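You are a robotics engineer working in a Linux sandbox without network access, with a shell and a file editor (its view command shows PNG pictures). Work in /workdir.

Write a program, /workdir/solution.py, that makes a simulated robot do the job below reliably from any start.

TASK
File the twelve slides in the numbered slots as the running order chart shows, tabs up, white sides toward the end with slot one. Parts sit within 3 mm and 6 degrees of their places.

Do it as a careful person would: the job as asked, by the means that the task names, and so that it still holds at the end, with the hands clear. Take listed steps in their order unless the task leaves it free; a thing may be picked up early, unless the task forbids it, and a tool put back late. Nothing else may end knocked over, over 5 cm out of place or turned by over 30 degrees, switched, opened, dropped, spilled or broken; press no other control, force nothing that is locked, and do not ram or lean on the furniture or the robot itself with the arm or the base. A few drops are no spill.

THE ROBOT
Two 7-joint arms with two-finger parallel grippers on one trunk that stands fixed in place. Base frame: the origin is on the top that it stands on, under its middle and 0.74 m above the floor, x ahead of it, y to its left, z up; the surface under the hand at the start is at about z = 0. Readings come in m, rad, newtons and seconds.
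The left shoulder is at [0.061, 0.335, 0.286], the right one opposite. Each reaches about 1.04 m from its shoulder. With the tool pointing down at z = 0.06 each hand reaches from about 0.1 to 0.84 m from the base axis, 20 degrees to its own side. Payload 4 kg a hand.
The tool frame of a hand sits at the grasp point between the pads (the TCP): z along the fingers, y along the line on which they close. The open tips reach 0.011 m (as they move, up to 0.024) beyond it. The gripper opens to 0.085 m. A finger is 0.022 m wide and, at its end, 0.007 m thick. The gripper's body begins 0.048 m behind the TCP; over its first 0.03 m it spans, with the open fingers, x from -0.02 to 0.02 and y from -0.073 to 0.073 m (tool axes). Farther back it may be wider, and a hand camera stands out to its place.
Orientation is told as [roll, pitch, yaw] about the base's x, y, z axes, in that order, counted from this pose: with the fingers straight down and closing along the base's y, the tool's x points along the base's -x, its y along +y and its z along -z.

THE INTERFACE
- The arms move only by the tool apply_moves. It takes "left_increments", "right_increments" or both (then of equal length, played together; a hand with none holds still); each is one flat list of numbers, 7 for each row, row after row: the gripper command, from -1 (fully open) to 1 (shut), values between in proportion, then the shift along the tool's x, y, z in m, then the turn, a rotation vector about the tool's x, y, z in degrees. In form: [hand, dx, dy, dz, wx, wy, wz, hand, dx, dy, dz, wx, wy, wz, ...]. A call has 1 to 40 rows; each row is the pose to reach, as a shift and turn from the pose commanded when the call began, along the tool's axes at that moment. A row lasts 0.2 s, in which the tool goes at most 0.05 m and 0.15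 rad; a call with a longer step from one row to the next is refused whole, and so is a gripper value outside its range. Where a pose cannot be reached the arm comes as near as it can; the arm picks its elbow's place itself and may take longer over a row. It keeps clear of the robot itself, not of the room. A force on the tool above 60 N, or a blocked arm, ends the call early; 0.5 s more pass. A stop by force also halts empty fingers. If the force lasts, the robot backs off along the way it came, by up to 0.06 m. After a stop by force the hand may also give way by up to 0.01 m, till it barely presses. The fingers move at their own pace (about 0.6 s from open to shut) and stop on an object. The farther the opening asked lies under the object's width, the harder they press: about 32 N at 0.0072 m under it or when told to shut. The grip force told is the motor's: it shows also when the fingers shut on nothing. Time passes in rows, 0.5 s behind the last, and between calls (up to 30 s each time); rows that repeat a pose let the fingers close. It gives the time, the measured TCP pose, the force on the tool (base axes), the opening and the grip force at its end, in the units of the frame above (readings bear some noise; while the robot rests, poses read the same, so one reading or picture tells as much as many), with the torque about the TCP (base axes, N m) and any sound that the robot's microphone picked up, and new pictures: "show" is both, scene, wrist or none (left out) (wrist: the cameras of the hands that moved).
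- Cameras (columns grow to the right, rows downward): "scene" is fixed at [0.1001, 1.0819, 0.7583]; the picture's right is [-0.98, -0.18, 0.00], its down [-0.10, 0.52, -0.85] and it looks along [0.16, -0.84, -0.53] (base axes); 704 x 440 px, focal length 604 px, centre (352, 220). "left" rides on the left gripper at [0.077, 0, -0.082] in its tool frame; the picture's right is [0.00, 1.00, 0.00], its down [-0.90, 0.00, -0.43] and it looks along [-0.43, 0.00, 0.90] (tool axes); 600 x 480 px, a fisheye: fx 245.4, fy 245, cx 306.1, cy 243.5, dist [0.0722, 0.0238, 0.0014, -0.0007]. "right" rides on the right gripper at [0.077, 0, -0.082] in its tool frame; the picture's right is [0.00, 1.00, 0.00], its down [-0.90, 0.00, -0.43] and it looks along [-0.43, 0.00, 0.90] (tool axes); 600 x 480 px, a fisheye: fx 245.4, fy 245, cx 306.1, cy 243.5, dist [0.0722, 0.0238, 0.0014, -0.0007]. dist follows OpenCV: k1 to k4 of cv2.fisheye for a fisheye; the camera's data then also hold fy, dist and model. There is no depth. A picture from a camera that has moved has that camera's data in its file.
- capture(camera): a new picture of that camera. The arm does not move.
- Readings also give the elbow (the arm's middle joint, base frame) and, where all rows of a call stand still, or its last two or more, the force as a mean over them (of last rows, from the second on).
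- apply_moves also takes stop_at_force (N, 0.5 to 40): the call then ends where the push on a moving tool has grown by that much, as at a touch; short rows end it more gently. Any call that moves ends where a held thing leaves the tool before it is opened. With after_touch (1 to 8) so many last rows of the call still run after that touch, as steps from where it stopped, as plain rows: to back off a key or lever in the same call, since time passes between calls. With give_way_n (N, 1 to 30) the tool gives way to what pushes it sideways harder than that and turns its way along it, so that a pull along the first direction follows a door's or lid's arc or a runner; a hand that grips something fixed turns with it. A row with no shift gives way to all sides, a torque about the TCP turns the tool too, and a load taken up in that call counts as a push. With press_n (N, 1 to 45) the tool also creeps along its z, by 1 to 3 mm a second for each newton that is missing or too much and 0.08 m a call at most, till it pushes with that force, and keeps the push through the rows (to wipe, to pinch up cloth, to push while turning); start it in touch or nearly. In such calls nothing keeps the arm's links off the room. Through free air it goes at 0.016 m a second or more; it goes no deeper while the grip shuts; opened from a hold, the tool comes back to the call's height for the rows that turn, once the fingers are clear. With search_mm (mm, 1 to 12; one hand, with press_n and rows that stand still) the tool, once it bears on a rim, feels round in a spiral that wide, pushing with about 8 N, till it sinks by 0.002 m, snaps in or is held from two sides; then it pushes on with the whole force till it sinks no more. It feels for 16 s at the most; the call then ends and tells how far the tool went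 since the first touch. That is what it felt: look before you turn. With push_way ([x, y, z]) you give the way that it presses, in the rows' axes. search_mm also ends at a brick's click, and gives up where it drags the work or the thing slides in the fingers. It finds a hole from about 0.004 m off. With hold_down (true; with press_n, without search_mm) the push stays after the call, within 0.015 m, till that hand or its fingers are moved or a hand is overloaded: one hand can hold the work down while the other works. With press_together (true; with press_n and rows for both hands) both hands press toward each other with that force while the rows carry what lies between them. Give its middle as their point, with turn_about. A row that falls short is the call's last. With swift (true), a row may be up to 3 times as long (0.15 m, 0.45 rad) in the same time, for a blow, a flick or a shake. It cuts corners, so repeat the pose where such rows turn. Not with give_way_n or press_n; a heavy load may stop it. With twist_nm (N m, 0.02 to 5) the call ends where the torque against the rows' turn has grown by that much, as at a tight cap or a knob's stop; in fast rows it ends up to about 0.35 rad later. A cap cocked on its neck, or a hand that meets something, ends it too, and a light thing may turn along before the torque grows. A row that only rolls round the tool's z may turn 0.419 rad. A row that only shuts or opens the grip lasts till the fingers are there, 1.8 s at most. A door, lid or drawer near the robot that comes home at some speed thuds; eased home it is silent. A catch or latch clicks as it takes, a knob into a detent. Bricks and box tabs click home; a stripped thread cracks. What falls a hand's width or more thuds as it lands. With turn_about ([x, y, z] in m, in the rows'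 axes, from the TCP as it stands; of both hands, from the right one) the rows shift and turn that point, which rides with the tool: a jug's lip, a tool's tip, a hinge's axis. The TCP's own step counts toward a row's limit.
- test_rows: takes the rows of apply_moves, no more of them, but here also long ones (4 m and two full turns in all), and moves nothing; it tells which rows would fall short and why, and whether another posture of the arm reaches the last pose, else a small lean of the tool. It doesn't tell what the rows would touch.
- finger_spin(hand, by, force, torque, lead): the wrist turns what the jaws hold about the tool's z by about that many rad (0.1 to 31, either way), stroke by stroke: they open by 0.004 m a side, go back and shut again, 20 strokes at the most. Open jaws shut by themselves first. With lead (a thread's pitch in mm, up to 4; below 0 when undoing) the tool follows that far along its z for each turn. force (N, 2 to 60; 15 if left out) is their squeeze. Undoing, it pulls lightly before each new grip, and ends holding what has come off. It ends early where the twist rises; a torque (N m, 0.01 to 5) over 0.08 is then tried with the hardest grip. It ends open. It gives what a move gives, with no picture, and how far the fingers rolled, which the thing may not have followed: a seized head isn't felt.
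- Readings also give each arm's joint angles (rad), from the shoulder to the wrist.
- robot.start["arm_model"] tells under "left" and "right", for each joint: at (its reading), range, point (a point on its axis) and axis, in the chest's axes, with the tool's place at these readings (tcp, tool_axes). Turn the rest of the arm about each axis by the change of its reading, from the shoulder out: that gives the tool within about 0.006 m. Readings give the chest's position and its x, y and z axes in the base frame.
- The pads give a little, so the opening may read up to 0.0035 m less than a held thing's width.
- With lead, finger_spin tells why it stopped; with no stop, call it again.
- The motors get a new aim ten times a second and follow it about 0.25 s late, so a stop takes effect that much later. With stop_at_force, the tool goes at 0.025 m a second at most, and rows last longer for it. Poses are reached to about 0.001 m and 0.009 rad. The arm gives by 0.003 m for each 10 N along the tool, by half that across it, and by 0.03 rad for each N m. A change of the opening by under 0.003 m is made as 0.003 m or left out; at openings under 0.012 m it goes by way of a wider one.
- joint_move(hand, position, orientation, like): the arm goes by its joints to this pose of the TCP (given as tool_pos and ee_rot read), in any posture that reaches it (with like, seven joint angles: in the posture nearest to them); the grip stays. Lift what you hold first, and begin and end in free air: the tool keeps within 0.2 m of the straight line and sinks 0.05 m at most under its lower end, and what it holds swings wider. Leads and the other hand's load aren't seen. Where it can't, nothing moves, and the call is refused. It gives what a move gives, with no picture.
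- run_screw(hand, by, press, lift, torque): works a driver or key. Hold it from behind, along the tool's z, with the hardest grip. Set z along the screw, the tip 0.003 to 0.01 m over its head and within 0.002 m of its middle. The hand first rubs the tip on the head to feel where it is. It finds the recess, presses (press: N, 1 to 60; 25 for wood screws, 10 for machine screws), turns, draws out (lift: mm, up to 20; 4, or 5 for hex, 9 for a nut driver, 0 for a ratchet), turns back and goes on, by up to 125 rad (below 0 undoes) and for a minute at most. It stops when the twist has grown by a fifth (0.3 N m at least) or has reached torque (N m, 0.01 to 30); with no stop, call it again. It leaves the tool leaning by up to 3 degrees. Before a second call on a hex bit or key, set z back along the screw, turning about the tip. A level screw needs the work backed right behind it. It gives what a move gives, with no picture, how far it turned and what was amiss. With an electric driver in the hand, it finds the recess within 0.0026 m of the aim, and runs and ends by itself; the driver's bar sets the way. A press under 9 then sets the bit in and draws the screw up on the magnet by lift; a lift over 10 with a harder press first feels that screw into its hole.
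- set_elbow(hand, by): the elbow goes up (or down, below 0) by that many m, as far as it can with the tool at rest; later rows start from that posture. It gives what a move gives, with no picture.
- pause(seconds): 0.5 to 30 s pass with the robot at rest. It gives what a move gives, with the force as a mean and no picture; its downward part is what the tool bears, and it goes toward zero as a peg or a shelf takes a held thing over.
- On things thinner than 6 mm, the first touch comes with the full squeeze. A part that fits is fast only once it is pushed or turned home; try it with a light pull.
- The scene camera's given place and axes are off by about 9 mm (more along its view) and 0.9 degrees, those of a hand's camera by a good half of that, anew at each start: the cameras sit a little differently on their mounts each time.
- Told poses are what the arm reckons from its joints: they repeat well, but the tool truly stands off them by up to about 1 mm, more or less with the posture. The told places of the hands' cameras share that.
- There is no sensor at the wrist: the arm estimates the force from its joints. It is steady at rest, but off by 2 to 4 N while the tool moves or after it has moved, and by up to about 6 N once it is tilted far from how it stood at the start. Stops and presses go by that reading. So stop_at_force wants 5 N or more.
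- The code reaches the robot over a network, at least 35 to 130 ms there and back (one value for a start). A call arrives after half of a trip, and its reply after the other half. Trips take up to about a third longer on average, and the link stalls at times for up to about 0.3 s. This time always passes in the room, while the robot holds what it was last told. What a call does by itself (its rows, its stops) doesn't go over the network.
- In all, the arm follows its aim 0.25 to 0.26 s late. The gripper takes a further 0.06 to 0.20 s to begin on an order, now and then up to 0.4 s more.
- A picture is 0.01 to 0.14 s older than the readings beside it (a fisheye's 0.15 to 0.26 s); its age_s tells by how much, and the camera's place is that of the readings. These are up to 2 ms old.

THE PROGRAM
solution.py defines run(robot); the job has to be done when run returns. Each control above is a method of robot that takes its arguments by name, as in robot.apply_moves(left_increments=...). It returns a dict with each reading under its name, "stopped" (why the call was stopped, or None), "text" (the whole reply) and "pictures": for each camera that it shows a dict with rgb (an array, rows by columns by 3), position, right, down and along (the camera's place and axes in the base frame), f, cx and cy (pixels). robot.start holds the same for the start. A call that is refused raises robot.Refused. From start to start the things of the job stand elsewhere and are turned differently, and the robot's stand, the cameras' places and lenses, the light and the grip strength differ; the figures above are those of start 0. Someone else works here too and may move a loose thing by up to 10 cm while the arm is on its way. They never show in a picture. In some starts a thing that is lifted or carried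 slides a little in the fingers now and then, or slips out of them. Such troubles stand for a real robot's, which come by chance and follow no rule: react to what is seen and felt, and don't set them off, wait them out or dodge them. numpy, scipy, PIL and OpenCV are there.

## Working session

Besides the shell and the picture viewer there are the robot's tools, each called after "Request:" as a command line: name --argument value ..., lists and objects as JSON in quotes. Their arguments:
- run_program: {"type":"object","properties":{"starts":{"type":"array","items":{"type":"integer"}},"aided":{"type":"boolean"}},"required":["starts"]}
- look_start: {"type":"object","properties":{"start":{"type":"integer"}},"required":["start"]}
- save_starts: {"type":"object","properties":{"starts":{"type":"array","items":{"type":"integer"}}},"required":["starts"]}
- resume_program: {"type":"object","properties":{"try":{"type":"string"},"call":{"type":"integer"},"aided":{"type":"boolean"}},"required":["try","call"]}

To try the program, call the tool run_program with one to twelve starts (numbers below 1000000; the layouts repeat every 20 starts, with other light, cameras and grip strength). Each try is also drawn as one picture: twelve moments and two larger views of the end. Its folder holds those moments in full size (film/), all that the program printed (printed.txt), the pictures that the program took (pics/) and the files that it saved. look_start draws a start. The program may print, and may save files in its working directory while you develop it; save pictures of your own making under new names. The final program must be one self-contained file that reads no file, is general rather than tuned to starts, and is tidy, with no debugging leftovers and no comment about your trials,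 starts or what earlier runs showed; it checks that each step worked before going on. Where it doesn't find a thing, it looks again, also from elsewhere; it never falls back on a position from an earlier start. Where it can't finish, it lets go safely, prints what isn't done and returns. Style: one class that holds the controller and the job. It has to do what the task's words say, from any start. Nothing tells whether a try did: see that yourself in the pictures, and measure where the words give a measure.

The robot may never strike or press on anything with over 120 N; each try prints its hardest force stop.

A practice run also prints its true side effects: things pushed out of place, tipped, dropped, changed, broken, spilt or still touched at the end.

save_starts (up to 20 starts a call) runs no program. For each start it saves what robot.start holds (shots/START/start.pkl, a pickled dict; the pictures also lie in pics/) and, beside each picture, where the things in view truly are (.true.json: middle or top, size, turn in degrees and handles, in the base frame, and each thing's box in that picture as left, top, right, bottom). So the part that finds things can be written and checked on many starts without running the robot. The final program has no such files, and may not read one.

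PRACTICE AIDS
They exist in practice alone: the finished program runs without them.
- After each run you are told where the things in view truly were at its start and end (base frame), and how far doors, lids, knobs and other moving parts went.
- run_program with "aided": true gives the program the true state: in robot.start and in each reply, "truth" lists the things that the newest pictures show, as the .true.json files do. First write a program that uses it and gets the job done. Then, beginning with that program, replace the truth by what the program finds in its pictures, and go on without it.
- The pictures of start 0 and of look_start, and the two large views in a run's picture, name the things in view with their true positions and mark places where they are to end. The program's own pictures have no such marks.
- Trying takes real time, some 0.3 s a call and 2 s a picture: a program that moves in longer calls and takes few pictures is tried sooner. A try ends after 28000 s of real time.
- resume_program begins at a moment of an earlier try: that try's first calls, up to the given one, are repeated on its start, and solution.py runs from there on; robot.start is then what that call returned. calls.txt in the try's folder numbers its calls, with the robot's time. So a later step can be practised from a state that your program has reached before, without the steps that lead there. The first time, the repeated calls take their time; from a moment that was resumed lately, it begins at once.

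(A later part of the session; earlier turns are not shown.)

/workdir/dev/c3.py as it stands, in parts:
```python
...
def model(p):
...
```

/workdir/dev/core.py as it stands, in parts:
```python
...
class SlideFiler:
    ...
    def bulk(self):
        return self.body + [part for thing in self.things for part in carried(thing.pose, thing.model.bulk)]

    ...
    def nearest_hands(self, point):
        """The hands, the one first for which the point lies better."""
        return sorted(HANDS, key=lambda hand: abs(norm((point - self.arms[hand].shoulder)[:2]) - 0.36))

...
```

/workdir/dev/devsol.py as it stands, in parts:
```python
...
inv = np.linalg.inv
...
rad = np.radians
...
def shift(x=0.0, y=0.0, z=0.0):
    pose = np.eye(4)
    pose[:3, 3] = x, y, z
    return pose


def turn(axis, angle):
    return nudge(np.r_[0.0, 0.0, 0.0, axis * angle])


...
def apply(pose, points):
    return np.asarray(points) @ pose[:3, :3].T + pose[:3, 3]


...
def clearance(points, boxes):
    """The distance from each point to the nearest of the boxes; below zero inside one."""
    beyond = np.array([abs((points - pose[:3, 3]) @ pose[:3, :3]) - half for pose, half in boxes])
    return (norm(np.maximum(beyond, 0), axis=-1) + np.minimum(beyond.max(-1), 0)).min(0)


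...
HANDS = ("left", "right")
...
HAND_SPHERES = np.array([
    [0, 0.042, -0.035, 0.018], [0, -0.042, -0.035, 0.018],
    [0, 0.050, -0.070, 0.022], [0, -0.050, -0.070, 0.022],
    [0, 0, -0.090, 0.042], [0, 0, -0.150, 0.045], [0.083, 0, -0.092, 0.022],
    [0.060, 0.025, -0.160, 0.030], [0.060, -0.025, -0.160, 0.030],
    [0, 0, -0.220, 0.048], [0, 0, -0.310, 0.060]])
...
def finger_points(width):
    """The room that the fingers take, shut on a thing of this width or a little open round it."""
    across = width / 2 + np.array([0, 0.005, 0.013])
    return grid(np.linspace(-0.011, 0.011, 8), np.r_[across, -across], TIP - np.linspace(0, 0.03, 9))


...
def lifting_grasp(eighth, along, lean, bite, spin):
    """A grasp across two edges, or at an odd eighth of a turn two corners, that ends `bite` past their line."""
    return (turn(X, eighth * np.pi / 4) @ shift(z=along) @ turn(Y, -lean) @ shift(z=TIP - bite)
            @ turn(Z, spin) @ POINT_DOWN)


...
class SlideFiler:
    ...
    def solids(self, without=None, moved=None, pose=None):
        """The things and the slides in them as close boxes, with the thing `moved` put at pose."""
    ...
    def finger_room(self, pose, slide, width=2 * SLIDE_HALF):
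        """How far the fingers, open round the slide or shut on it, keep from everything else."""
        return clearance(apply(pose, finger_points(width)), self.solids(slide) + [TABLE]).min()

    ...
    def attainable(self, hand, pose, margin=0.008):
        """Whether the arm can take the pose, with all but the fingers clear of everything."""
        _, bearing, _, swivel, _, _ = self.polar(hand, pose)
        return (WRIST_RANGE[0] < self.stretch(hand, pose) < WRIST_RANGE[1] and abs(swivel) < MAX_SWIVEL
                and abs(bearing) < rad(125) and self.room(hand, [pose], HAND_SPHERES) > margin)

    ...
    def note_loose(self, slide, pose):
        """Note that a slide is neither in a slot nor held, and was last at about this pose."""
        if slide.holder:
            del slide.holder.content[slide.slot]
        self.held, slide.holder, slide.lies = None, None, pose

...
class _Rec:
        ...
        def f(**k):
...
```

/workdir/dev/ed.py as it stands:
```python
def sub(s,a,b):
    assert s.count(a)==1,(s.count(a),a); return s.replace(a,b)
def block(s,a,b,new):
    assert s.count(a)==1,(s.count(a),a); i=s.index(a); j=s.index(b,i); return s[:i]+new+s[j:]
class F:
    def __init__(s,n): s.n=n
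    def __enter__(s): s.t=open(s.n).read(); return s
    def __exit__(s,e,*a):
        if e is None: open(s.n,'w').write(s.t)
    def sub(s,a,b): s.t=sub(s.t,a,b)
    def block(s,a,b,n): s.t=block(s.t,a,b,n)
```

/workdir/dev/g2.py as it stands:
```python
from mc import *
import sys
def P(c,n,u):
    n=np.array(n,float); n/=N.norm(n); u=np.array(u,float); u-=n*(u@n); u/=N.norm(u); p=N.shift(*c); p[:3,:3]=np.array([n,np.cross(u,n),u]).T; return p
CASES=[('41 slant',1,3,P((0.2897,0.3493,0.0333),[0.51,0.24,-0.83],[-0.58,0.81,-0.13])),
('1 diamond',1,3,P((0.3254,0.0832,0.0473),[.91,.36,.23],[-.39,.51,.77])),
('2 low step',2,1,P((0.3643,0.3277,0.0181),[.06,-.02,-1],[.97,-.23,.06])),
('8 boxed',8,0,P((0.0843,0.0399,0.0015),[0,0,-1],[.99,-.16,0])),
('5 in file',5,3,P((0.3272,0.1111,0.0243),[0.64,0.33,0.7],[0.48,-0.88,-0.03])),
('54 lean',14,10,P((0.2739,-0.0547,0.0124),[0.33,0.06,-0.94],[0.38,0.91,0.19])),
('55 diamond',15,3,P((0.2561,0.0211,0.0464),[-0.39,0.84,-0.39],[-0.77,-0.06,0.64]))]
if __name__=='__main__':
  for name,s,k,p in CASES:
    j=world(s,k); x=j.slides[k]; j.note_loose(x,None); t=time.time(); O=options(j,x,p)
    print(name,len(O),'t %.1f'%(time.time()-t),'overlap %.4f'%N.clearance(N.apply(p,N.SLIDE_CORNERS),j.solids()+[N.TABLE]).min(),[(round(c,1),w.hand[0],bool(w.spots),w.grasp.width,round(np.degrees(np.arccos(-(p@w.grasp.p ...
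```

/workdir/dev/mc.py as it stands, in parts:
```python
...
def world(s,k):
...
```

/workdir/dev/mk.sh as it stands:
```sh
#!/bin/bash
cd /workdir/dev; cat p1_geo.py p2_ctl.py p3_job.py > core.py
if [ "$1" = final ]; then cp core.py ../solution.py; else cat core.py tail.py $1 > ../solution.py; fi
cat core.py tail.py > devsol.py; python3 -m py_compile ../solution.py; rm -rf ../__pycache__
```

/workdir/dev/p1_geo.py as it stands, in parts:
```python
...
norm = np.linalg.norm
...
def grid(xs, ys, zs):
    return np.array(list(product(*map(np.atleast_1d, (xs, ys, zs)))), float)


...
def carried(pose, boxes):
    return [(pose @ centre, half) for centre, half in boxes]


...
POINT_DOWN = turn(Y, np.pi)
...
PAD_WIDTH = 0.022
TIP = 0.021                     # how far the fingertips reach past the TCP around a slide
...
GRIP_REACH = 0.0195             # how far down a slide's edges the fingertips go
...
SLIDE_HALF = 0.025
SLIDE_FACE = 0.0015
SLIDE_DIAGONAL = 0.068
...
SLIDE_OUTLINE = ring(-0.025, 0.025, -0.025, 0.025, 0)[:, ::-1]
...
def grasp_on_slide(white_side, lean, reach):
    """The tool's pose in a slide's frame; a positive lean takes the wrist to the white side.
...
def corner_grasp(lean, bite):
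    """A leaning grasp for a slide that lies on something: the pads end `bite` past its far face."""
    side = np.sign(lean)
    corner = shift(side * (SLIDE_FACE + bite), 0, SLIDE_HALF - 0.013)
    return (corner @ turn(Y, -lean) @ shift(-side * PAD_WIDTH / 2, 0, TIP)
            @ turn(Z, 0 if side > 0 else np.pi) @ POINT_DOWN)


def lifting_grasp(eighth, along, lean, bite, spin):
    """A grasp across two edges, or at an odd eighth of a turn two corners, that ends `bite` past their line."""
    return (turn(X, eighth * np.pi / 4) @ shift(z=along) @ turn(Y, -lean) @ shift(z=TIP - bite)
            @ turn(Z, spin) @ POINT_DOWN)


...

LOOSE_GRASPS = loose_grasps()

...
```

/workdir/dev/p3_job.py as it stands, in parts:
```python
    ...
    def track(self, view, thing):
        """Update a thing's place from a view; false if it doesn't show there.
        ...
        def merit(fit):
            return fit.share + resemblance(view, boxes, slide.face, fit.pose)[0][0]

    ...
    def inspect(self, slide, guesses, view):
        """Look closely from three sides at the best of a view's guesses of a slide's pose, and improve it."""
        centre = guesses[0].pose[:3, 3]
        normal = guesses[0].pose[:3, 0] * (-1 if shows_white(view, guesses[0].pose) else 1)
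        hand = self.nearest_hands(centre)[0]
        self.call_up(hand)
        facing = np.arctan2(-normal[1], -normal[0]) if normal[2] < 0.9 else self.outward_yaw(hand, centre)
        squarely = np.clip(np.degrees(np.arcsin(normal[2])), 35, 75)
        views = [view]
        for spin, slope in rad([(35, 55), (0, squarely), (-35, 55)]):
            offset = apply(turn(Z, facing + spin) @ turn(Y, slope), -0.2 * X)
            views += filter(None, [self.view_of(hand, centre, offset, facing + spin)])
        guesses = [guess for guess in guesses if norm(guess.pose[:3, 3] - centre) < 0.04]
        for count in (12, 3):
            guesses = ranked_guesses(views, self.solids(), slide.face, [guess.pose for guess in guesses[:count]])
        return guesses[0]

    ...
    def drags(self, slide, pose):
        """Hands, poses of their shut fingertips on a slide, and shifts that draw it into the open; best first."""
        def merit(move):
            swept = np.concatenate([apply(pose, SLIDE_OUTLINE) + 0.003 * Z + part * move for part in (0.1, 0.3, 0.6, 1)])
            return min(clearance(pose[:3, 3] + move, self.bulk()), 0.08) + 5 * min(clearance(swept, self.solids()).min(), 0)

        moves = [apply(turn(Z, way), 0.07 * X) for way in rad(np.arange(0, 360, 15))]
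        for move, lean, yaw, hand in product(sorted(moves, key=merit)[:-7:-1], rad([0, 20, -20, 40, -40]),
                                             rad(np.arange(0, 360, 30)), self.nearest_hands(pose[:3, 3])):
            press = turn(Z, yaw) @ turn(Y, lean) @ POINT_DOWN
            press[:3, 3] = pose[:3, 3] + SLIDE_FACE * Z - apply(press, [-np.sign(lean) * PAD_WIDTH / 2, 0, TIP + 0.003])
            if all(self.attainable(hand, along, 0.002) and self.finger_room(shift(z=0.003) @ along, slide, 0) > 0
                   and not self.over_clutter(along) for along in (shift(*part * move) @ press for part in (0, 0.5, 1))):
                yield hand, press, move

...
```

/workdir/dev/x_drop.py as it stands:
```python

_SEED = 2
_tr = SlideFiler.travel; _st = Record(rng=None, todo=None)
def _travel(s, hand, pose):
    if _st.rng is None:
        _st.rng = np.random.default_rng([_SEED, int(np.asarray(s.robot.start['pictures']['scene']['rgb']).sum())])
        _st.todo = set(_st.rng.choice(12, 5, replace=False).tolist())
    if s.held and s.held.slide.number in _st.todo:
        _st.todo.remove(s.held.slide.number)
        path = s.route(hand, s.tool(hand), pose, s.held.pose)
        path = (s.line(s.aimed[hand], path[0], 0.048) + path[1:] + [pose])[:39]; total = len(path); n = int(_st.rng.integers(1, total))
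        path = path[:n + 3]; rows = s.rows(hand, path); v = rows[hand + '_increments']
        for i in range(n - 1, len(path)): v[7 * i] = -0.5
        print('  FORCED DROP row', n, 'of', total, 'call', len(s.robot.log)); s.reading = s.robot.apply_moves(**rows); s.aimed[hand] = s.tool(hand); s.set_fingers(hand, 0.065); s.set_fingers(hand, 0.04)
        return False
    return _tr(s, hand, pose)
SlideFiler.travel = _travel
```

```bash
cd /workdir/dev; export OMP_NUM_THREADS=1 OPENBLAS_NUM_THREADS=1; cat > g3.py <<'E'
from g2 import *
from itertools import product
from devsol import turn,shift,X,Y,Z,rad,apply,clearance
def overlap(g,half):
    # length of the slide's edge that lies within the pad
    t=np.linspace(-.024,.024,49); q=apply(N.inv(g),np.c_[0*t,0*t,t]); return ((abs(q[:,0])<.0105)&(q[:,2]<N.TIP-.0005)&(q[:,2]>N.TIP-.035)).sum()
for name,s,k,p in CASES[:4]:
    j=world(s,k); x=j.slides[k]; j.note_loose(x,None); R=[]; boxes=j.solids(x)+[N.TABLE]
    for q,lean,along,bite in product(range(2),range(-180,180,10),np.arange(-.03,.031,.004),(.0015,.004,.007,.012)):
        g0=N.lifting_grasp(0,along,rad(lean),bite,0); g=turn(X,q*np.pi/2)@g0; pick=p@g
        if pick[2,2]>-.4: continue
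        ov=overlap(g0,0)
        if ov<7: continue
        fr=[clearance(apply(shift(z=h)@pick,N.finger_points(.05)),boxes).min() for h in (.003,.009)]
        for spin in (0,np.pi):
            pk=pick@turn(Z,spin); hr=(clearance(apply(pk,N.HAND_SPHERES[:,:3]),boxes)-N.HAND_SPHERES[:,3])
            R.append((min(fr[0],fr[1]-.002,hr.min()-.002),q,lean,round(along,3),bite,int(spin),ov,np.round(fr,4),hr.min().round(4),hr.argmin(),[j.attainable(h,pk,-1) for h in N.HANDS],[j.attainable(h,pk,.004) for h in N.HANDS]))
    R.sort(key=lambda r:-r[0]); print(name,len(R))
    for r in R[:7]: print('  ',*r[1:])
E
python3 g3.py; python3 zz.py 017_start41,0.2897,0.3493,0.0333,196,230 2>&1 | tail -1
```

```text
41 slant 2824
   1 80 0.022 0.0015 0 8 [0.0027 0.0082] 0.0051 10 [np.False_, np.True_] [np.False_, np.True_]
   1 80 0.022 0.0015 3 8 [0.0027 0.0082] 0.0051 10 [np.False_, np.True_] [np.False_, np.True_]
   1 70 0.026 0.004 0 9 [0.0017 0.0075] 0.0215 0 [np.False_, np.True_] [np.False_, np.True_]
   1 70 0.026 0.004 3 9 [0.0017 0.0075] 0.0215 1 [np.False_, np.True_] [np.False_, np.True_]
   1 70 0.018 0.0015 0 9 [0.0016 0.0072] 0.0169 0 [np.False_, np.True_] [np.False_, np.True_]
   1 70 0.018 0.0015 3 9 [0.0016 0.0072] 0.0169 1 [np.False_, np.True_] [np.False_, np.True_]
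   1 60 0.03 0.007 0 7 [0.0013 0.0073] 0.0118 0 [np.False_, np.False_] [np.False_, np.False_]
1 diamond 2596
   0 -30 0.022 0.004 0 7 [0.0049 0.0049] 0.0391 0 [np.False_, np.True_] [np.False_, np.True_]
   0 -30 0.022 0.004 3 7 [0.0049 0.0049] 0.0391 1 [np.True_, np.True_] [np.True_, np.True_]
   0 -20 0.03 0.012 0 7 [0.0048 0.0048] 0.0386 0 [np.False_, np.True_] [np.False_, np.True_]
   0 -20 0.03 0.012 3 7 [0.0048 0.0048] 0.0386 1 [np.False_, np.True_] [np.False_, np.True_]
   0 -40 0.022 0.004 0 7 [0.0047 0.0047] 0.0388 0 [np.False_, np.True_] [np.False_, np.True_]
   0 -40 0.022 0.004 3 7 [0.0047 0.0047] 0.0388 1 [np.True_, np.True_] [np.True_, np.True_]
   0 -40 0.026 0.007 0 7 [0.0047 0.0047] 0.0394 0 [np.False_, np.True_] [np.False_, np.True_]
2 low step 3064
   0 90 -0.026 0.0015 0 9 [0.0026 0.0067] 0.0068 0 [np.False_, np.True_] [np.False_, np.True_]
   0 90 -0.026 0.0015 3 9 [0.0026 0.0067] 0.0068 1 [np.True_, np.True_] [np.True_, np.True_]
   0 100 -0.026 0.004 0 9 [0.0008 0.0061] 0.0133 0 [np.False_, np.True_] [np.False_, np.True_]
   0 100 -0.026 0.004 3 9 [0.0008 0.0061] 0.0133 1 [np.False_, np.True_] [np.False_, np.True_]
   0 110 -0.026 0.004 0 9 [0.0007 0.0061] 0.021 0 [np.False_, np.True_] [np.False_, np.True_]
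   0 110 -0.026 0.004 3 9 [0.0007 0.0061] 0.021 1 [np.False_, np.True_] [np.False_, np.True_]
   0 100 -0.022 0.0015 0 8 [0.0022 0.0027] 0.011 0 [np.False_, np.True_] [np.False_, np.True_]
8 boxed 2952
   1 100 -0.01 0.0015 0 16 [0.0011 0.0012] 0.001 1 [np.False_, np.True_] [np.False_, np.False_]
   1 110 0.002 0.0015 0 14 [-0.0007 -0.0003] 0.0002 1 [np.False_, np.True_] [np.False_, np.False_]
   1 110 0.002 0.0015 3 14 [-0.0007 -0.0003] -0.0009 6 [np.False_, np.False_] [np.False_, np.False_]
   1 110 0.006 0.0015 0 14 [-0.0009 -0.0009] -0.0009 1 [np.False_, np.True_] [np.False_, np.False_]
   1 100 -0.01 0.004 0 21 [-0.0013  0.0016] -0.001 1 [np.False_, np.True_] [np.False_, np.False_]
   1 100 -0.006 0.0015 0 16 [0.001 0.001] -0.0011 4 [np.False_, np.True_] [np.False_, np.False_]
   1 110 0.006 0.0015 3 14 [-0.0009 -0.0009] -0.0011 6 [np.False_, np.False_] [np.False_, np.False_]
FileNotFoundError: [Errno 2] No such file or directory: '/workdir/runs/017_start41/log.pkl'
```

```bash
cd /workdir/dev; export OMP_NUM_THREADS=1 OPENBLAS_NUM_THREADS=1; python3 - <<'E'
from ed import F
with F('p1_geo.py') as f:
    f.block('def lifting_grasp(','LOOSE_GRASPS =','''def lifting_grasp(along, lean, bite):
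    """A grasp across a slide whose fingertips end `bite` past a point that is `along` above its middle."""
    return shift(z=along) @ turn(Y, -lean) @ shift(z=TIP - bite) @ POINT_DOWN


def pinched_length(grasp):
    """How much of a slide's side edges lies between the pads."""
    across, _, ahead = apply(inv(grasp), grid(0, 0, np.arange(-0.024, 0.0241, 0.001))).T
    return 0.001 * np.sum((abs(across) < PAD_WIDTH / 2) & (ahead < TIP - 0.0005) & (ahead > TIP - 0.035))


def loose_grasps():
    """The grasps for a fallen slide, by two edges or two corners; the upright ones can take it straight to a slot."""
    near_top = [(grasp_on_slide(side, rad(lean), GRIP_REACH), abs(lean) / 20)
                for side, lean in product((True, False), (0, 19, -19))]
    near_top += [(corner_grasp(rad(side * lean), bite), 1.0 + (bite == 0))
                 for side, lean, bite in product((1, -1), (28, 35, 44, 55, 70, 90, 110), (0.005, 0))]
    grasps = [Record(pose=turn(X, quarter * np.pi / 2) @ pose, cost=cost, width=2 * SLIDE_HALF, upright=quarter == 0)
              for quarter, (pose, cost) in product(range(4), near_top)]
    for along, lean, bite in product((0, 0.01, -0.01, 0.018, -0.018, 0.026, -0.026), range(-90, 91, 15),
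                                     (0.007, 0.004, SLIDE_FACE)):
        pose = lifting_grasp(along, rad(lean), bite)
        length = pinched_length(pose)
        if length < 0.0075 or abs(lean) < 70 and bite < 0.003:
            continue
        for eighth, spin in product(range(0, 8, 1 if along == 0 and bite > 0.005 else 2), (0, np.pi)):
            corners = eighth % 2
            grasps.append(Record(pose=turn(X, eighth * np.pi / 4) @ pose @ turn(Z, spin), upright=False,
                                 cost=1.5 + 3 * corners + max(0.016 - length, 0) / 0.003,
                                 width=SLIDE_DIAGONAL if corners else 2 * SLIDE_HALF))
    return grasps


''')
with F('p3_job.py') as f:
    f.block('        def merit(move):\n            swept','            press = turn(Z, yaw)','''        def free(move):
            swept = [apply(pose, SLIDE_OUTLINE) + 0.003 * Z + part * move for part in np.linspace(0.1, 1, 10)]
            return clearance(np.array(swept), self.solids()).min() > -0.001

        moves = [apply(turn(Z, way), length * X) for way, length in product(rad(np.arange(0, 360, 15)), (0.07, 0.03))]
        moves = sorted(filter(free, moves), key=lambda move: -clearance(pose[:3, 3] + move, self.bulk()))
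        for move, lean, yaw, hand in product(moves[:12], rad([0, 20, -20, 40, -40]),
                                             rad(np.arange(0, 360, 30)), self.nearest_hands(pose[:3, 3])):
''')
    f.sub('''        guesses = [guess for guess in guesses if norm(guess.pose[:3, 3] - centre) < 0.04]
''','''        for holder in self.racks + [self.file]:
            if clearance(centre, carried(holder.pose, holder.model.solids)) < 0.06:
                self.track(views[-1], holder)
        guesses = [guess for guess in guesses if norm(guess.pose[:3, 3] - centre) < 0.04]
''')
E
./mk.sh; ./mk.sh final
cat >> g2.py <<'E'
    t=time.time(); d=next(j.drags(x,p),None); print('   drag',d and (d[0],d[2].round(3)),'%.1f'%(time.time()-t))
  print(len(N.LOOSE_GRASPS))
E
python3 g2.py
```

```text
41 slant 4 t 1.7 overlap 0.0004 [(np.float64(11.7), 'r', False, 0.05, 20), (np.float64(11.7), 'r', False, 0.05, 20), (np.float64(13.0), 'r', False, 0.05, 20)]
   drag None 0.0
1 diamond 24 t 1.6 overlap 0.0062 [(np.float64(12.3), 'r', False, 0.068, 7), (np.float64(12.3), 'l', False, 0.068, 7), (np.float64(12.3), 'l', False, 0.068, 7)]
   drag None 0.1
2 low step 14 t 0.8 overlap 0.0015 [(np.float64(13.9), 'r', False, 0.05, 19), (np.float64(13.9), 'r', False, 0.05, 19), (np.float64(14.5), 'l', False, 0.05, 4)]
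   drag ('right', array([-0.068,  0.018,  0.   ])) 0.1
8 boxed 0 t 0.3 overlap 0.0000 []
   drag None 0.1
5 in file 56 t 1.1 overlap -0.0001 [(np.float64(9.8), 'r', False, 0.05, 25), (np.float64(9.8), 'l', False, 0.05, 25), (np.float64(9.8), 'l', False, 0.05, 25)]
   drag ('left', array([-0.026,  0.015,  0.   ])) 0.1
54 lean 52 t 2.1 overlap -0.0002 [(np.float64(10.4), 'l', False, 0.05, 20), (np.float64(10.4), 'l', False, 0.05, 20), (np.float64(10.6), 'l', False, 0.05, 20)]
   drag ('right', array([-0.018, -0.068,  0.   ])) 0.0
55 diamond 18 t 1.4 overlap 0.0022 [(np.float64(13.5), 'r', False, 0.05, 42), (np.float64(13.6), 'r', False, 0.068, 7), (np.float64(13.6), 'l', False, 0.068, 7)]
   drag None 0.0
1792
```

```bash
cd /workdir/dev; export OMP_NUM_THREADS=1 OPENBLAS_NUM_THREADS=1; cat > g4.py <<'E'
from g2 import *
from itertools import product
from devsol import *
name,s,k,pose=CASES[3]; j=world(s,k); x=j.slides[k]; j.note_loose(x,None); R=[]
for lean,yaw in product(rad([0,10,-10,20,-20,30,-30,40,-40]),rad(np.arange(0,360,15))):
    press = turn(Z, yaw) @ turn(Y, lean) @ POINT_DOWN
    for off in (0,.015):
        press[:3, 3] = pose[:3, 3] + SLIDE_FACE * Z+off*X - apply(press, [-np.sign(lean) * PAD_WIDTH / 2, 0, TIP + 0.003])
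        for h in HANDS:
            hr=clearance(apply(press,HAND_SPHERES[:,:3]),j.bulk())-HAND_SPHERES[:,3]
            R.append((round(hr.min(),4),hr.argmin(),h,off,round(np.degrees(lean)),round(np.degrees(yaw)),j.attainable(h,press,-1),round(j.finger_room(shift(z=.003)@press,x,0),4)))
R.sort(key=lambda r:-r[0])
for r in [r for r in R if r[-2]][:12]: print(*r)
print([round(r[0],4) for r in R if r[-2] and r[3]==0][:5])
for way in range(0,360,30):
    move=apply(turn(Z,rad(way)),.07*X); print(way,round(clearance(np.array([apply(pose, SLIDE_OUTLINE) + 0.003 * Z + part * move for part in np.linspace(0.1, 1, 10)]), j.solids()).min(),4),round(clearance(pose[:3,3]+move,j.bulk()),3))
E
python3 g4.py; ls ../runs/015_start8; python3 zz.py 015_start8,0.0843,0.0399,0.002,0,400
```

```text
0.0019 1 left 0 30 345 True 0.0086
0.0019 1 right 0 30 345 True 0.0086
-0.0007 6 left 0 -30 165 True 0.0086
-0.0007 6 right 0 -30 165 True 0.0086
-0.0022 4 left 0 40 330 True 0.0083
-0.0022 4 right 0 40 330 True 0.0083
-0.0042 1 right 0 -20 255 True 0.0088
-0.0063 0 left 0 20 345 True 0.0088
-0.0063 0 right 0 20 345 True 0.0088
-0.0063 1 left 0 -20 165 True 0.0088
-0.0063 1 right 0 -20 165 True 0.0088
-0.0074 1 left 0 30 330 True 0.0086
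[np.float64(0.0019), np.float64(0.0019), np.float64(-0.0007), np.float64(-0.0007), np.float64(-0.0022)]
0 0.0018 0.034
30 -0.0045 0.05
60 -0.0045 0.021
90 -0.0045 -0.002
120 -0.0045 -0.002
150 -0.0045 0.001
180 -0.0045 -0.002
210 -0.0045 -0.002
240 -0.0045 0.004
270 -0.0045 0.015
300 -0.0045 -0.001
330 -0.0045 0.001
calls.txt
film.png
log.pkl
printed.txt
solution.py
```

View /workdir/runs/015_start8/film.png

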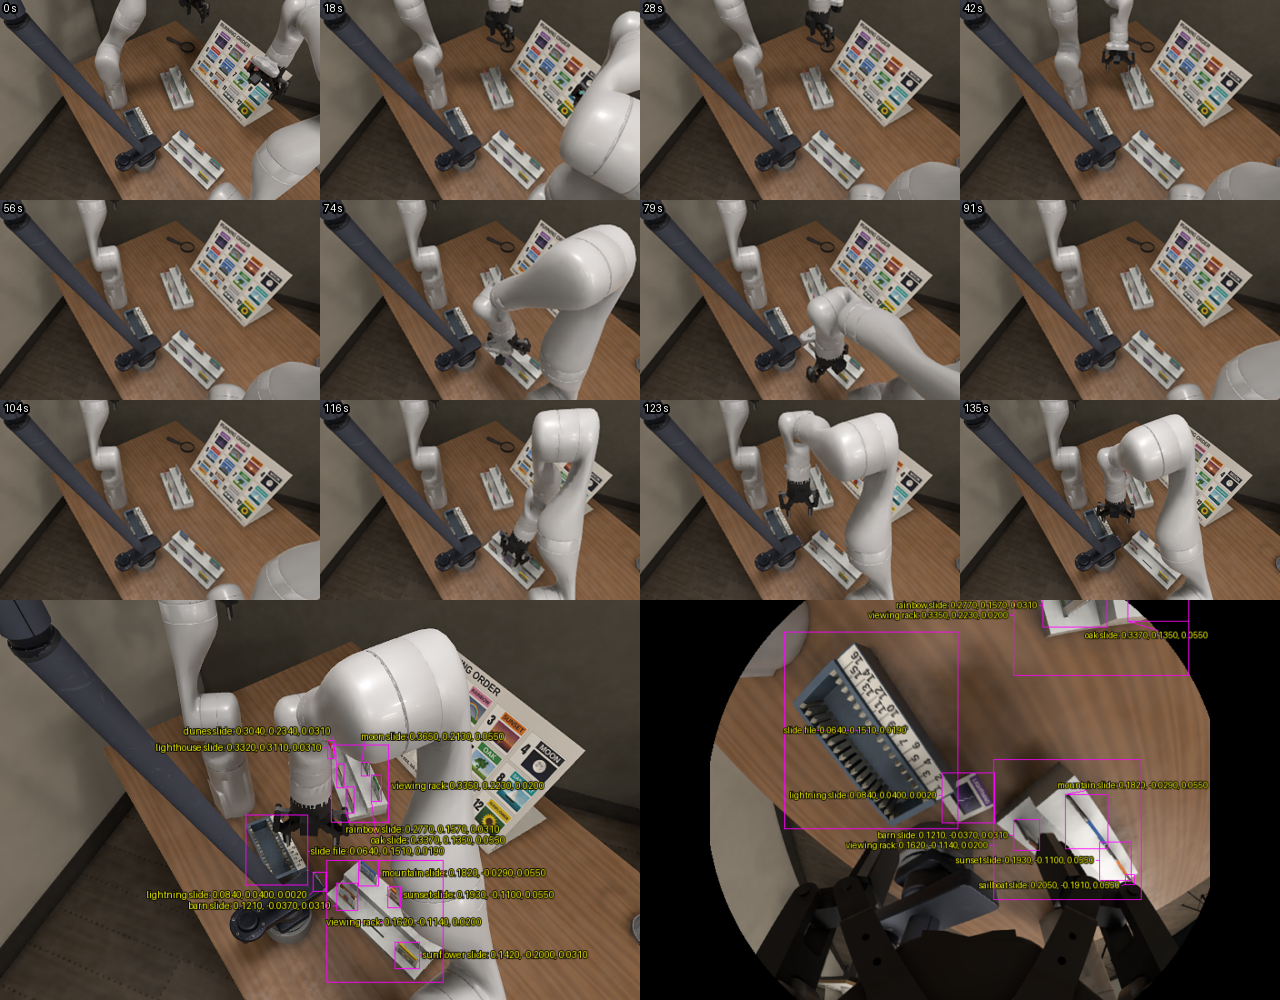

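```bash
cd /workdir/dev; export OMP_NUM_THREADS=1 OPENBLAS_NUM_THREADS=1; python3 - <<'E'
from ed import F
with F('p3_job.py') as f:
    f.sub('''rad([0, 20, -20, 40, -40]),
                                             rad(np.arange(0, 360, 30)), self''','''rad([0, 15, -15, 30, -30, 45, -45]),
                                             rad(np.arange(0, 360, 15)), self''')
    f.sub("self.attainable(hand, along, 0.002)","self.attainable(hand, along, 0)")
with F('x_drop.py') as f:
    f.sub("_SEED = 2","_SEED = 3")
    f.sub("n = int(_st.rng.integers(1, total))","u = _st.rng.uniform(); n = int(_st.rng.integers(*((1, min(6, total)) if u < .7 else (max(total - 4, 1), total))))")
E
./mk.sh x_drop.py; python3 g2.py | grep -A1 boxed
```

```text
8 boxed 0 t 0.3 overlap 0.0000 []
   drag None 0.2
```

Request:
run_program --starts '[61,63,66,67,69,74]' --aided true

```text
start 61: the program ran to its end; ended at 582 s after 228 calls; force stops 0; side effects: none; picture: runs/019_start61/film.png
truly, at the start (base frame, m): slide file middle [0.371, 0.091, 0.019], turned 23.0 degrees; lightning slide middle [0.273, -0.202, 0.031], turned -87.0 degrees; rainbow slide middle [0.323, 0.234, 0.031], turned -64.0 degrees; sunset slide middle [0.337, -0.199, 0.055], turned -87.0 degrees; moon slide middle [0.345, 0.336, 0.055], turned -64.0 degrees; lighthouse slide middle [0.252, 0.382, 0.031], turned -64.0 degrees; mountain slide middle [0.333, -0.117, 0.055], turned -87.0 degrees; oak slide middle [0.38, 0.262, 0.055], turned -64.0 degrees; sailboat slide middle [0.341, -0.281, 0.055], turned -87.0 degrees; dunes slide middle [0.287, 0.308, 0.031], turned -64.0 degrees; barn slide middle [0.269, -0.12, 0.031], turned -87.0 degrees; bridge slide middle [0.309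, 0.41, 0.055], turned -64.0 degrees; sunflower slide middle [0.277, -0.284, 0.031], turned -87.0 degrees; viewing rack middle [0.316, 0.322, 0.02], turned -64.0 degrees; running order chart middle [0.625, -0.066, 0.133], turned -90.0 degrees; viewing rack middle [0.305, -0.2, 0.02], turned -87.0 degrees
truly, at the end (base frame, m): slide file middle [0.371, 0.091, 0.019], turned 23.0 degrees; lightning slide middle [0.305, 0.075, 0.031], turned -67.0 degrees; rainbow slide middle [0.313, 0.077, 0.031], turned -67.0 degrees; sunset slide middle [0.321, 0.082, 0.031], turned -67.0 degrees; moon slide middle [0.331, 0.084, 0.048], turned -64.0 degrees; lighthouse slide middle [0.252, 0.382, 0.031], turned -64.0 degrees; mountain slide middle [0.333, -0.117, 0.055], turned -87.0 degrees; oak slide middle [0.38, 0.262, 0.055], turned -64.0 degrees; sailboat slide middle [0.341, -0.281, 0.055], turned -87.0 degrees; dunes slide middle [0.287, 0.308, 0.031], turned -64.0 degrees; barn slide middle [0.269, -0.12, 0.031], turned -87.0 degrees; bridge slide middle [0.309, 0.41, 0.055], turned -64.0 degrees; sunflower slide middle [0.277, -0.284, 0.031], turned -87.0 degrees

start 63: the program ran to its end; ended at 1322 s after 703 calls; force stops 0; side effects: none; picture: runs/019_start63/film.png
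truly, at the start (base frame, m): slide file middle [0.406, -0.073, 0.019], turned -89.0 degrees; lightning slide middle [0.28, -0.373, 0.031], turned -71.0 degrees; rainbow slide middle [0.364, 0.119, 0.031], turned -108.0 degrees; sunset slide middle [0.341, -0.352, 0.055], turned -71.0 degrees; moon slide middle [0.451, 0.177, 0.055], turned -108.0 degrees; lighthouse slide middle [0.416, 0.275, 0.031], turned -108.0 degrees; mountain slide middle [0.314, -0.275, 0.055], turned -71.0 degrees; oak slide middle [0.425, 0.099, 0.055], turned -108.0 degrees; sailboat slide middle [0.367, -0.43, 0.055], turned -71.0 degrees; dunes slide middle [0.39, 0.197, 0.031], turned -108.0 degrees; barn slide middle [0.254, -0.295, 0.031], turned -71.0 degrees; bridge slide middle [0.476, 0.255, 0.055], turned -108.0 degrees; sunflower slide middle [0.306, -0.451, 0.031], turned -71.0 degrees; running order chart middle [0.661, -0.089, 0.133], turned -97.0 degrees; viewing rack middle [0.42, 0.187, 0.02], turned -108.0 degrees; viewing rack middle [0.31, -0.363, 0.02], turned -71.0 degrees
truly, at the end (base frame, m): slide file middle [0.405, -0.073, 0.019], turned -89.0 degrees; lightning slide middle [0.416, -0.005, 0.031], turned -180.0 degrees; rainbow slide middle [0.415, -0.014, 0.031], turned -179.0 degrees; sunset slide middle [0.415, -0.023, 0.031], turned -179.0 degrees; moon slide middle [0.415, -0.032, 0.031], turned -180.0 degrees; lighthouse slide middle [0.416, -0.041, 0.031], turned -179.0 degrees; mountain slide middle [0.416, -0.05, 0.031], turned -179.0 degrees; oak slide middle [0.416, -0.059, 0.031], turned -179.0 degrees; sailboat slide middle [0.416, -0.068, 0.031], turned -179.0 degrees; dunes slide middle [0.416, -0.077, 0.031], turned -179.0 degrees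; barn slide middle [0.416, -0.086, 0.031], turned -179.0 degrees; bridge slide middle [0.416, -0.095, 0.031], turned -179.0 degrees; sunflower slide middle [0.417, -0.104, 0.031], turned -179.0 degrees; viewing rack middle [0.309, -0.36, 0.02], turned -72.0 degrees

start 66: the program ran to its end; ended at 1173 s after 663 calls; force stops 0; side effects: none; picture: runs/019_start66/film.png
truly, at the start (base frame, m): slide file middle [0.145, 0.055, 0.019], turned 104.0 degrees; lightning slide middle [0.295, -0.223, 0.031], turned -86.0 degrees; rainbow slide middle [0.364, 0.172, 0.031], turned -96.0 degrees; sunset slide middle [0.358, -0.218, 0.055], turned -86.0 degrees; moon slide middle [0.436, 0.247, 0.055], turned -96.0 degrees; lighthouse slide middle [0.381, 0.335, 0.031], turned -96.0 degrees; mountain slide middle [0.352, -0.137, 0.055], turned -86.0 degrees; oak slide middle [0.428, 0.165, 0.055], turned -96.0 degrees; sailboat slide middle [0.364, -0.3, 0.055], turned -86.0 degrees; dunes slide middle [0.373, 0.253, 0.031], turned -96.0 degrees; barn slide middle [0.289, -0.141, 0.031], turned -86.0 degrees; bridge slide middle [0.445, 0.328, 0.055], turned -96.0 degrees; sunflower slide middle [0.301, -0.305, 0.031], turned -86.0 degrees; running order chart middle [0.598, -0.053, 0.133], turned -87.0 degrees; viewing rack middle [0.326, -0.221, 0.02], turned -86.0 degrees; viewing rack middle [0.405, 0.25, 0.02], turned -96.0 degrees
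truly, at the end (base frame, m): slide file middle [0.145, 0.055, 0.019], turned 104.0 degrees; lightning slide middle [0.152, -0.013, 0.031], turned 15.0 degrees; rainbow slide middle [0.149, -0.005, 0.031], turned 14.0 degrees; sunset slide middle [0.146, 0.004, 0.031], turned 14.0 degrees; moon slide middle [0.145, 0.013, 0.031], turned 14.0 degrees; lighthouse slide middle [0.143, 0.022, 0.031], turned 14.0 degrees; mountain slide middle [0.14, 0.03, 0.031], turned 14.0 degrees; oak slide middle [0.138, 0.039, 0.031], turned 14.0 degrees; sailboat slide middle [0.136, 0.048, 0.031], turned 14.0 degrees; dunes slide middle [0.133, 0.056, 0.031], turned 14.0 degrees; barn slide middle [0.131, 0.065, 0.031], turned 14.0 degrees; bridge slide middle [0.128, 0.074, 0.031], turned 14.0 degrees; sunflower slide middle [0.127, 0.082, 0.031], turned 15.0 degrees

start 67: the program ran to its end; ended at 1419 s after 907 calls; force stops 0; side effects: none; picture: runs/019_start67/film.png
truly, at the start (base frame, m): slide file middle [0.291, 0.055, 0.019], turned 25.0 degrees; lightning slide middle [0.224, -0.225, 0.031], turned -65.0 degrees; rainbow slide middle [0.242, 0.233, 0.031], turned -79.0 degrees; sunset slide middle [0.282, -0.199, 0.055], turned -65.0 degrees; moon slide middle [0.29, 0.325, 0.055], turned -79.0 degrees; lighthouse slide middle [0.212, 0.394, 0.031], turned -79.0 degrees; mountain slide middle [0.248, -0.124, 0.055], turned -65.0 degrees; oak slide middle [0.305, 0.244, 0.055], turned -79.0 degrees; sailboat slide middle [0.316, -0.273, 0.055], turned -65.0 degrees; dunes slide middle [0.227, 0.313, 0.031], turned -79.0 degrees; barn slide middle [0.19, -0.15, 0.031], turned -65.0 degrees; bridge slide middle [0.275, 0.406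, 0.055], turned -79.0 degrees; sunflower slide middle [0.258, -0.3, 0.031], turned -65.0 degrees; running order chart middle [0.558, 0.002, 0.133], turned -71.0 degrees; viewing rack middle [0.253, -0.212, 0.02], turned -65.0 degrees; viewing rack middle [0.258, 0.319, 0.02], turned -79.0 degrees
truly, at the end (base frame, m): slide file middle [0.291, 0.055, 0.019], turned 25.0 degrees; lightning slide middle [0.225, 0.038, 0.031], turned -65.0 degrees; rainbow slide middle [0.233, 0.04, 0.031], turned -65.0 degrees; sunset slide middle [0.241, 0.045, 0.031], turned -65.0 degrees; moon slide middle [0.14, 0.201, 0.002], turned 31.0 degrees; lighthouse slide middle [0.21, 0.395, 0.031], turned -79.0 degrees; oak slide middle [0.308, 0.248, 0.055], turned -79.0 degrees; dunes slide middle [0.226, 0.315, 0.031], turned -79.0 degrees; bridge slide middle [0.275, 0.408, 0.055], turned -79.0 degrees; viewing rack middle [0.26, 0.321, 0.02], turned -79.0 degrees

start 69: the program ran to its end; ended at 1033 s after 489 calls; force stops 0; side effects: none; picture: runs/019_start69/film.png
truly, at the start (base frame, m): slide file middle [0.223, -0.23, 0.019], turned 137.0 degrees; lightning slide middle [0.395, -0.152, 0.031], turned -94.0 degrees; rainbow slide middle [0.291, 0.228, 0.031], turned -66.0 degrees; sunset slide middle [0.459, -0.156, 0.055], turned -94.0 degrees; moon slide middle [0.317, 0.329, 0.055], turned -66.0 degrees; lighthouse slide middle [0.225, 0.378, 0.031], turned -66.0 degrees; mountain slide middle [0.464, -0.074, 0.055], turned -94.0 degrees; oak slide middle [0.35, 0.254, 0.055], turned -66.0 degrees; sailboat slide middle [0.454, -0.238, 0.055], turned -94.0 degrees; dunes slide middle [0.258, 0.303, 0.031], turned -66.0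 degrees; barn slide middle [0.4, -0.07, 0.031], turned -94.0 degrees; bridge slide middle [0.283, 0.404, 0.055], turned -66.0 degrees; sunflower slide middle [0.39, -0.234, 0.031], turned -94.0 degrees; running order chart middle [0.653, 0.012, 0.133], turned -81.0 degrees; viewing rack middle [0.427, -0.154, 0.02], turned -94.0 degrees; pen pot middle [0.69, -0.5, 0.049], turned -90.0 degrees
truly, at the end (base frame, m): slide file middle [0.224, -0.23, 0.019], turned 137.0 degrees; lightning slide middle [0.265, -0.284, 0.031], turned 47.0 degrees; rainbow slide middle [0.259, -0.278, 0.031], turned 47.0 degrees; sunset slide middle [0.252, -0.272, 0.031], turned 47.0 degrees; moon slide middle [0.246, -0.266, 0.031], turned 47.0 degrees; lighthouse slide middle [0.239, -0.259, 0.031], turned 47.0 degrees; mountain slide middle [0.233, -0.253, 0.031], turned 47.0 degrees; oak slide middle [0.226, -0.247, 0.031], turned 47.0 degrees; sailboat slide middle [0.401, -0.301, 0.035], turned -95.0 degrees; dunes slide middle [0.258, 0.303, 0.031], turned -66.0 degrees; barn slide middle [0.402, -0.129, 0.031], turned -95.0 degrees; bridge slide middle [0.283, 0.404, 0.055], turned -66.0 degrees; sunflower slide middle [0.385, -0.293, 0.031], turned -95.0 degrees; viewing rack middle [0.287, 0.316, 0.02], turned -66.0 degrees

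start 74: the program ran to its end; ended at 1002 s after 491 calls; force stops 0; side effects: none; picture: runs/019_start74/film.png
truly, at the start (base frame, m): slide file middle [0.179, -0.009, 0.019], turned -75.0 degrees; lightning slide middle [0.307, -0.043, 0.031], turned -81.0 degrees; rainbow slide middle [0.276, 0.317, 0.031], turned -62.0 degrees; sunset slide middle [0.37, -0.033, 0.055], turned -81.0 degrees; moon slide middle [0.293, 0.419, 0.055], turned -62.0 degrees; lighthouse slide middle [0.198, 0.461, 0.031], turned -62.0 degrees; mountain slide middle [0.357, 0.048, 0.055], turned -81.0 degrees; oak slide middle [0.332, 0.347, 0.055], turned -62.0 degrees; sailboat slide middle [0.383, -0.114, 0.055], turned -81.0 degrees; dunes slide middle [0.237, 0.389, 0.031], turned -62.0 degrees; barn slide middle [0.294, 0.038, 0.031], turned -81.0 degrees; bridge slide middle [0.254, 0.492, 0.055], turned -62.0 degrees; sunflower slide middle [0.32, -0.124, 0.031], turned -81.0 degrees; viewing rack middle [0.339, -0.038, 0.02], turned -81.0 degrees; running order chart middle [0.617, 0.117, 0.133], turned -87.0 degrees; viewing rack middle [0.265, 0.404, 0.02], turned -62.0 degrees
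truly, at the end (base frame, m): slide file middle [0.179, -0.009, 0.019], turned -75.0 degrees; lightning slide middle [0.172, 0.059, 0.031], turned -165.0 degrees; rainbow slide middle [0.174, 0.051, 0.031], turned -165.0 degrees; sunset slide middle [0.177, 0.042, 0.031], turned -165.0 degrees; moon slide middle [0.179, 0.033, 0.031], turned -165.0 degrees; lighthouse slide middle [0.181, 0.024, 0.031], turned -165.0 degrees; mountain slide middle [0.183, 0.016, 0.031], turned -165.0 degrees; oak slide middle [0.186, 0.007, 0.031], turned -165.0 degrees; sailboat slide middle [0.189, -0.002, 0.031], turned -165.0 degrees; dunes slide middle [0.198, 0.378, 0.01], turned -60.0 degrees; barn slide middle [0.294, 0.038, 0.031], turned -81.0 degrees; bridge slide middle [0.254, 0.492, 0.055], turned -62.0 degrees; sunflower slide middle [0.32, -0.124, 0.031], turned -81.0 degrees; viewing rack middle [0.265, 0.404, 0.02], turned -62.0 degrees
```

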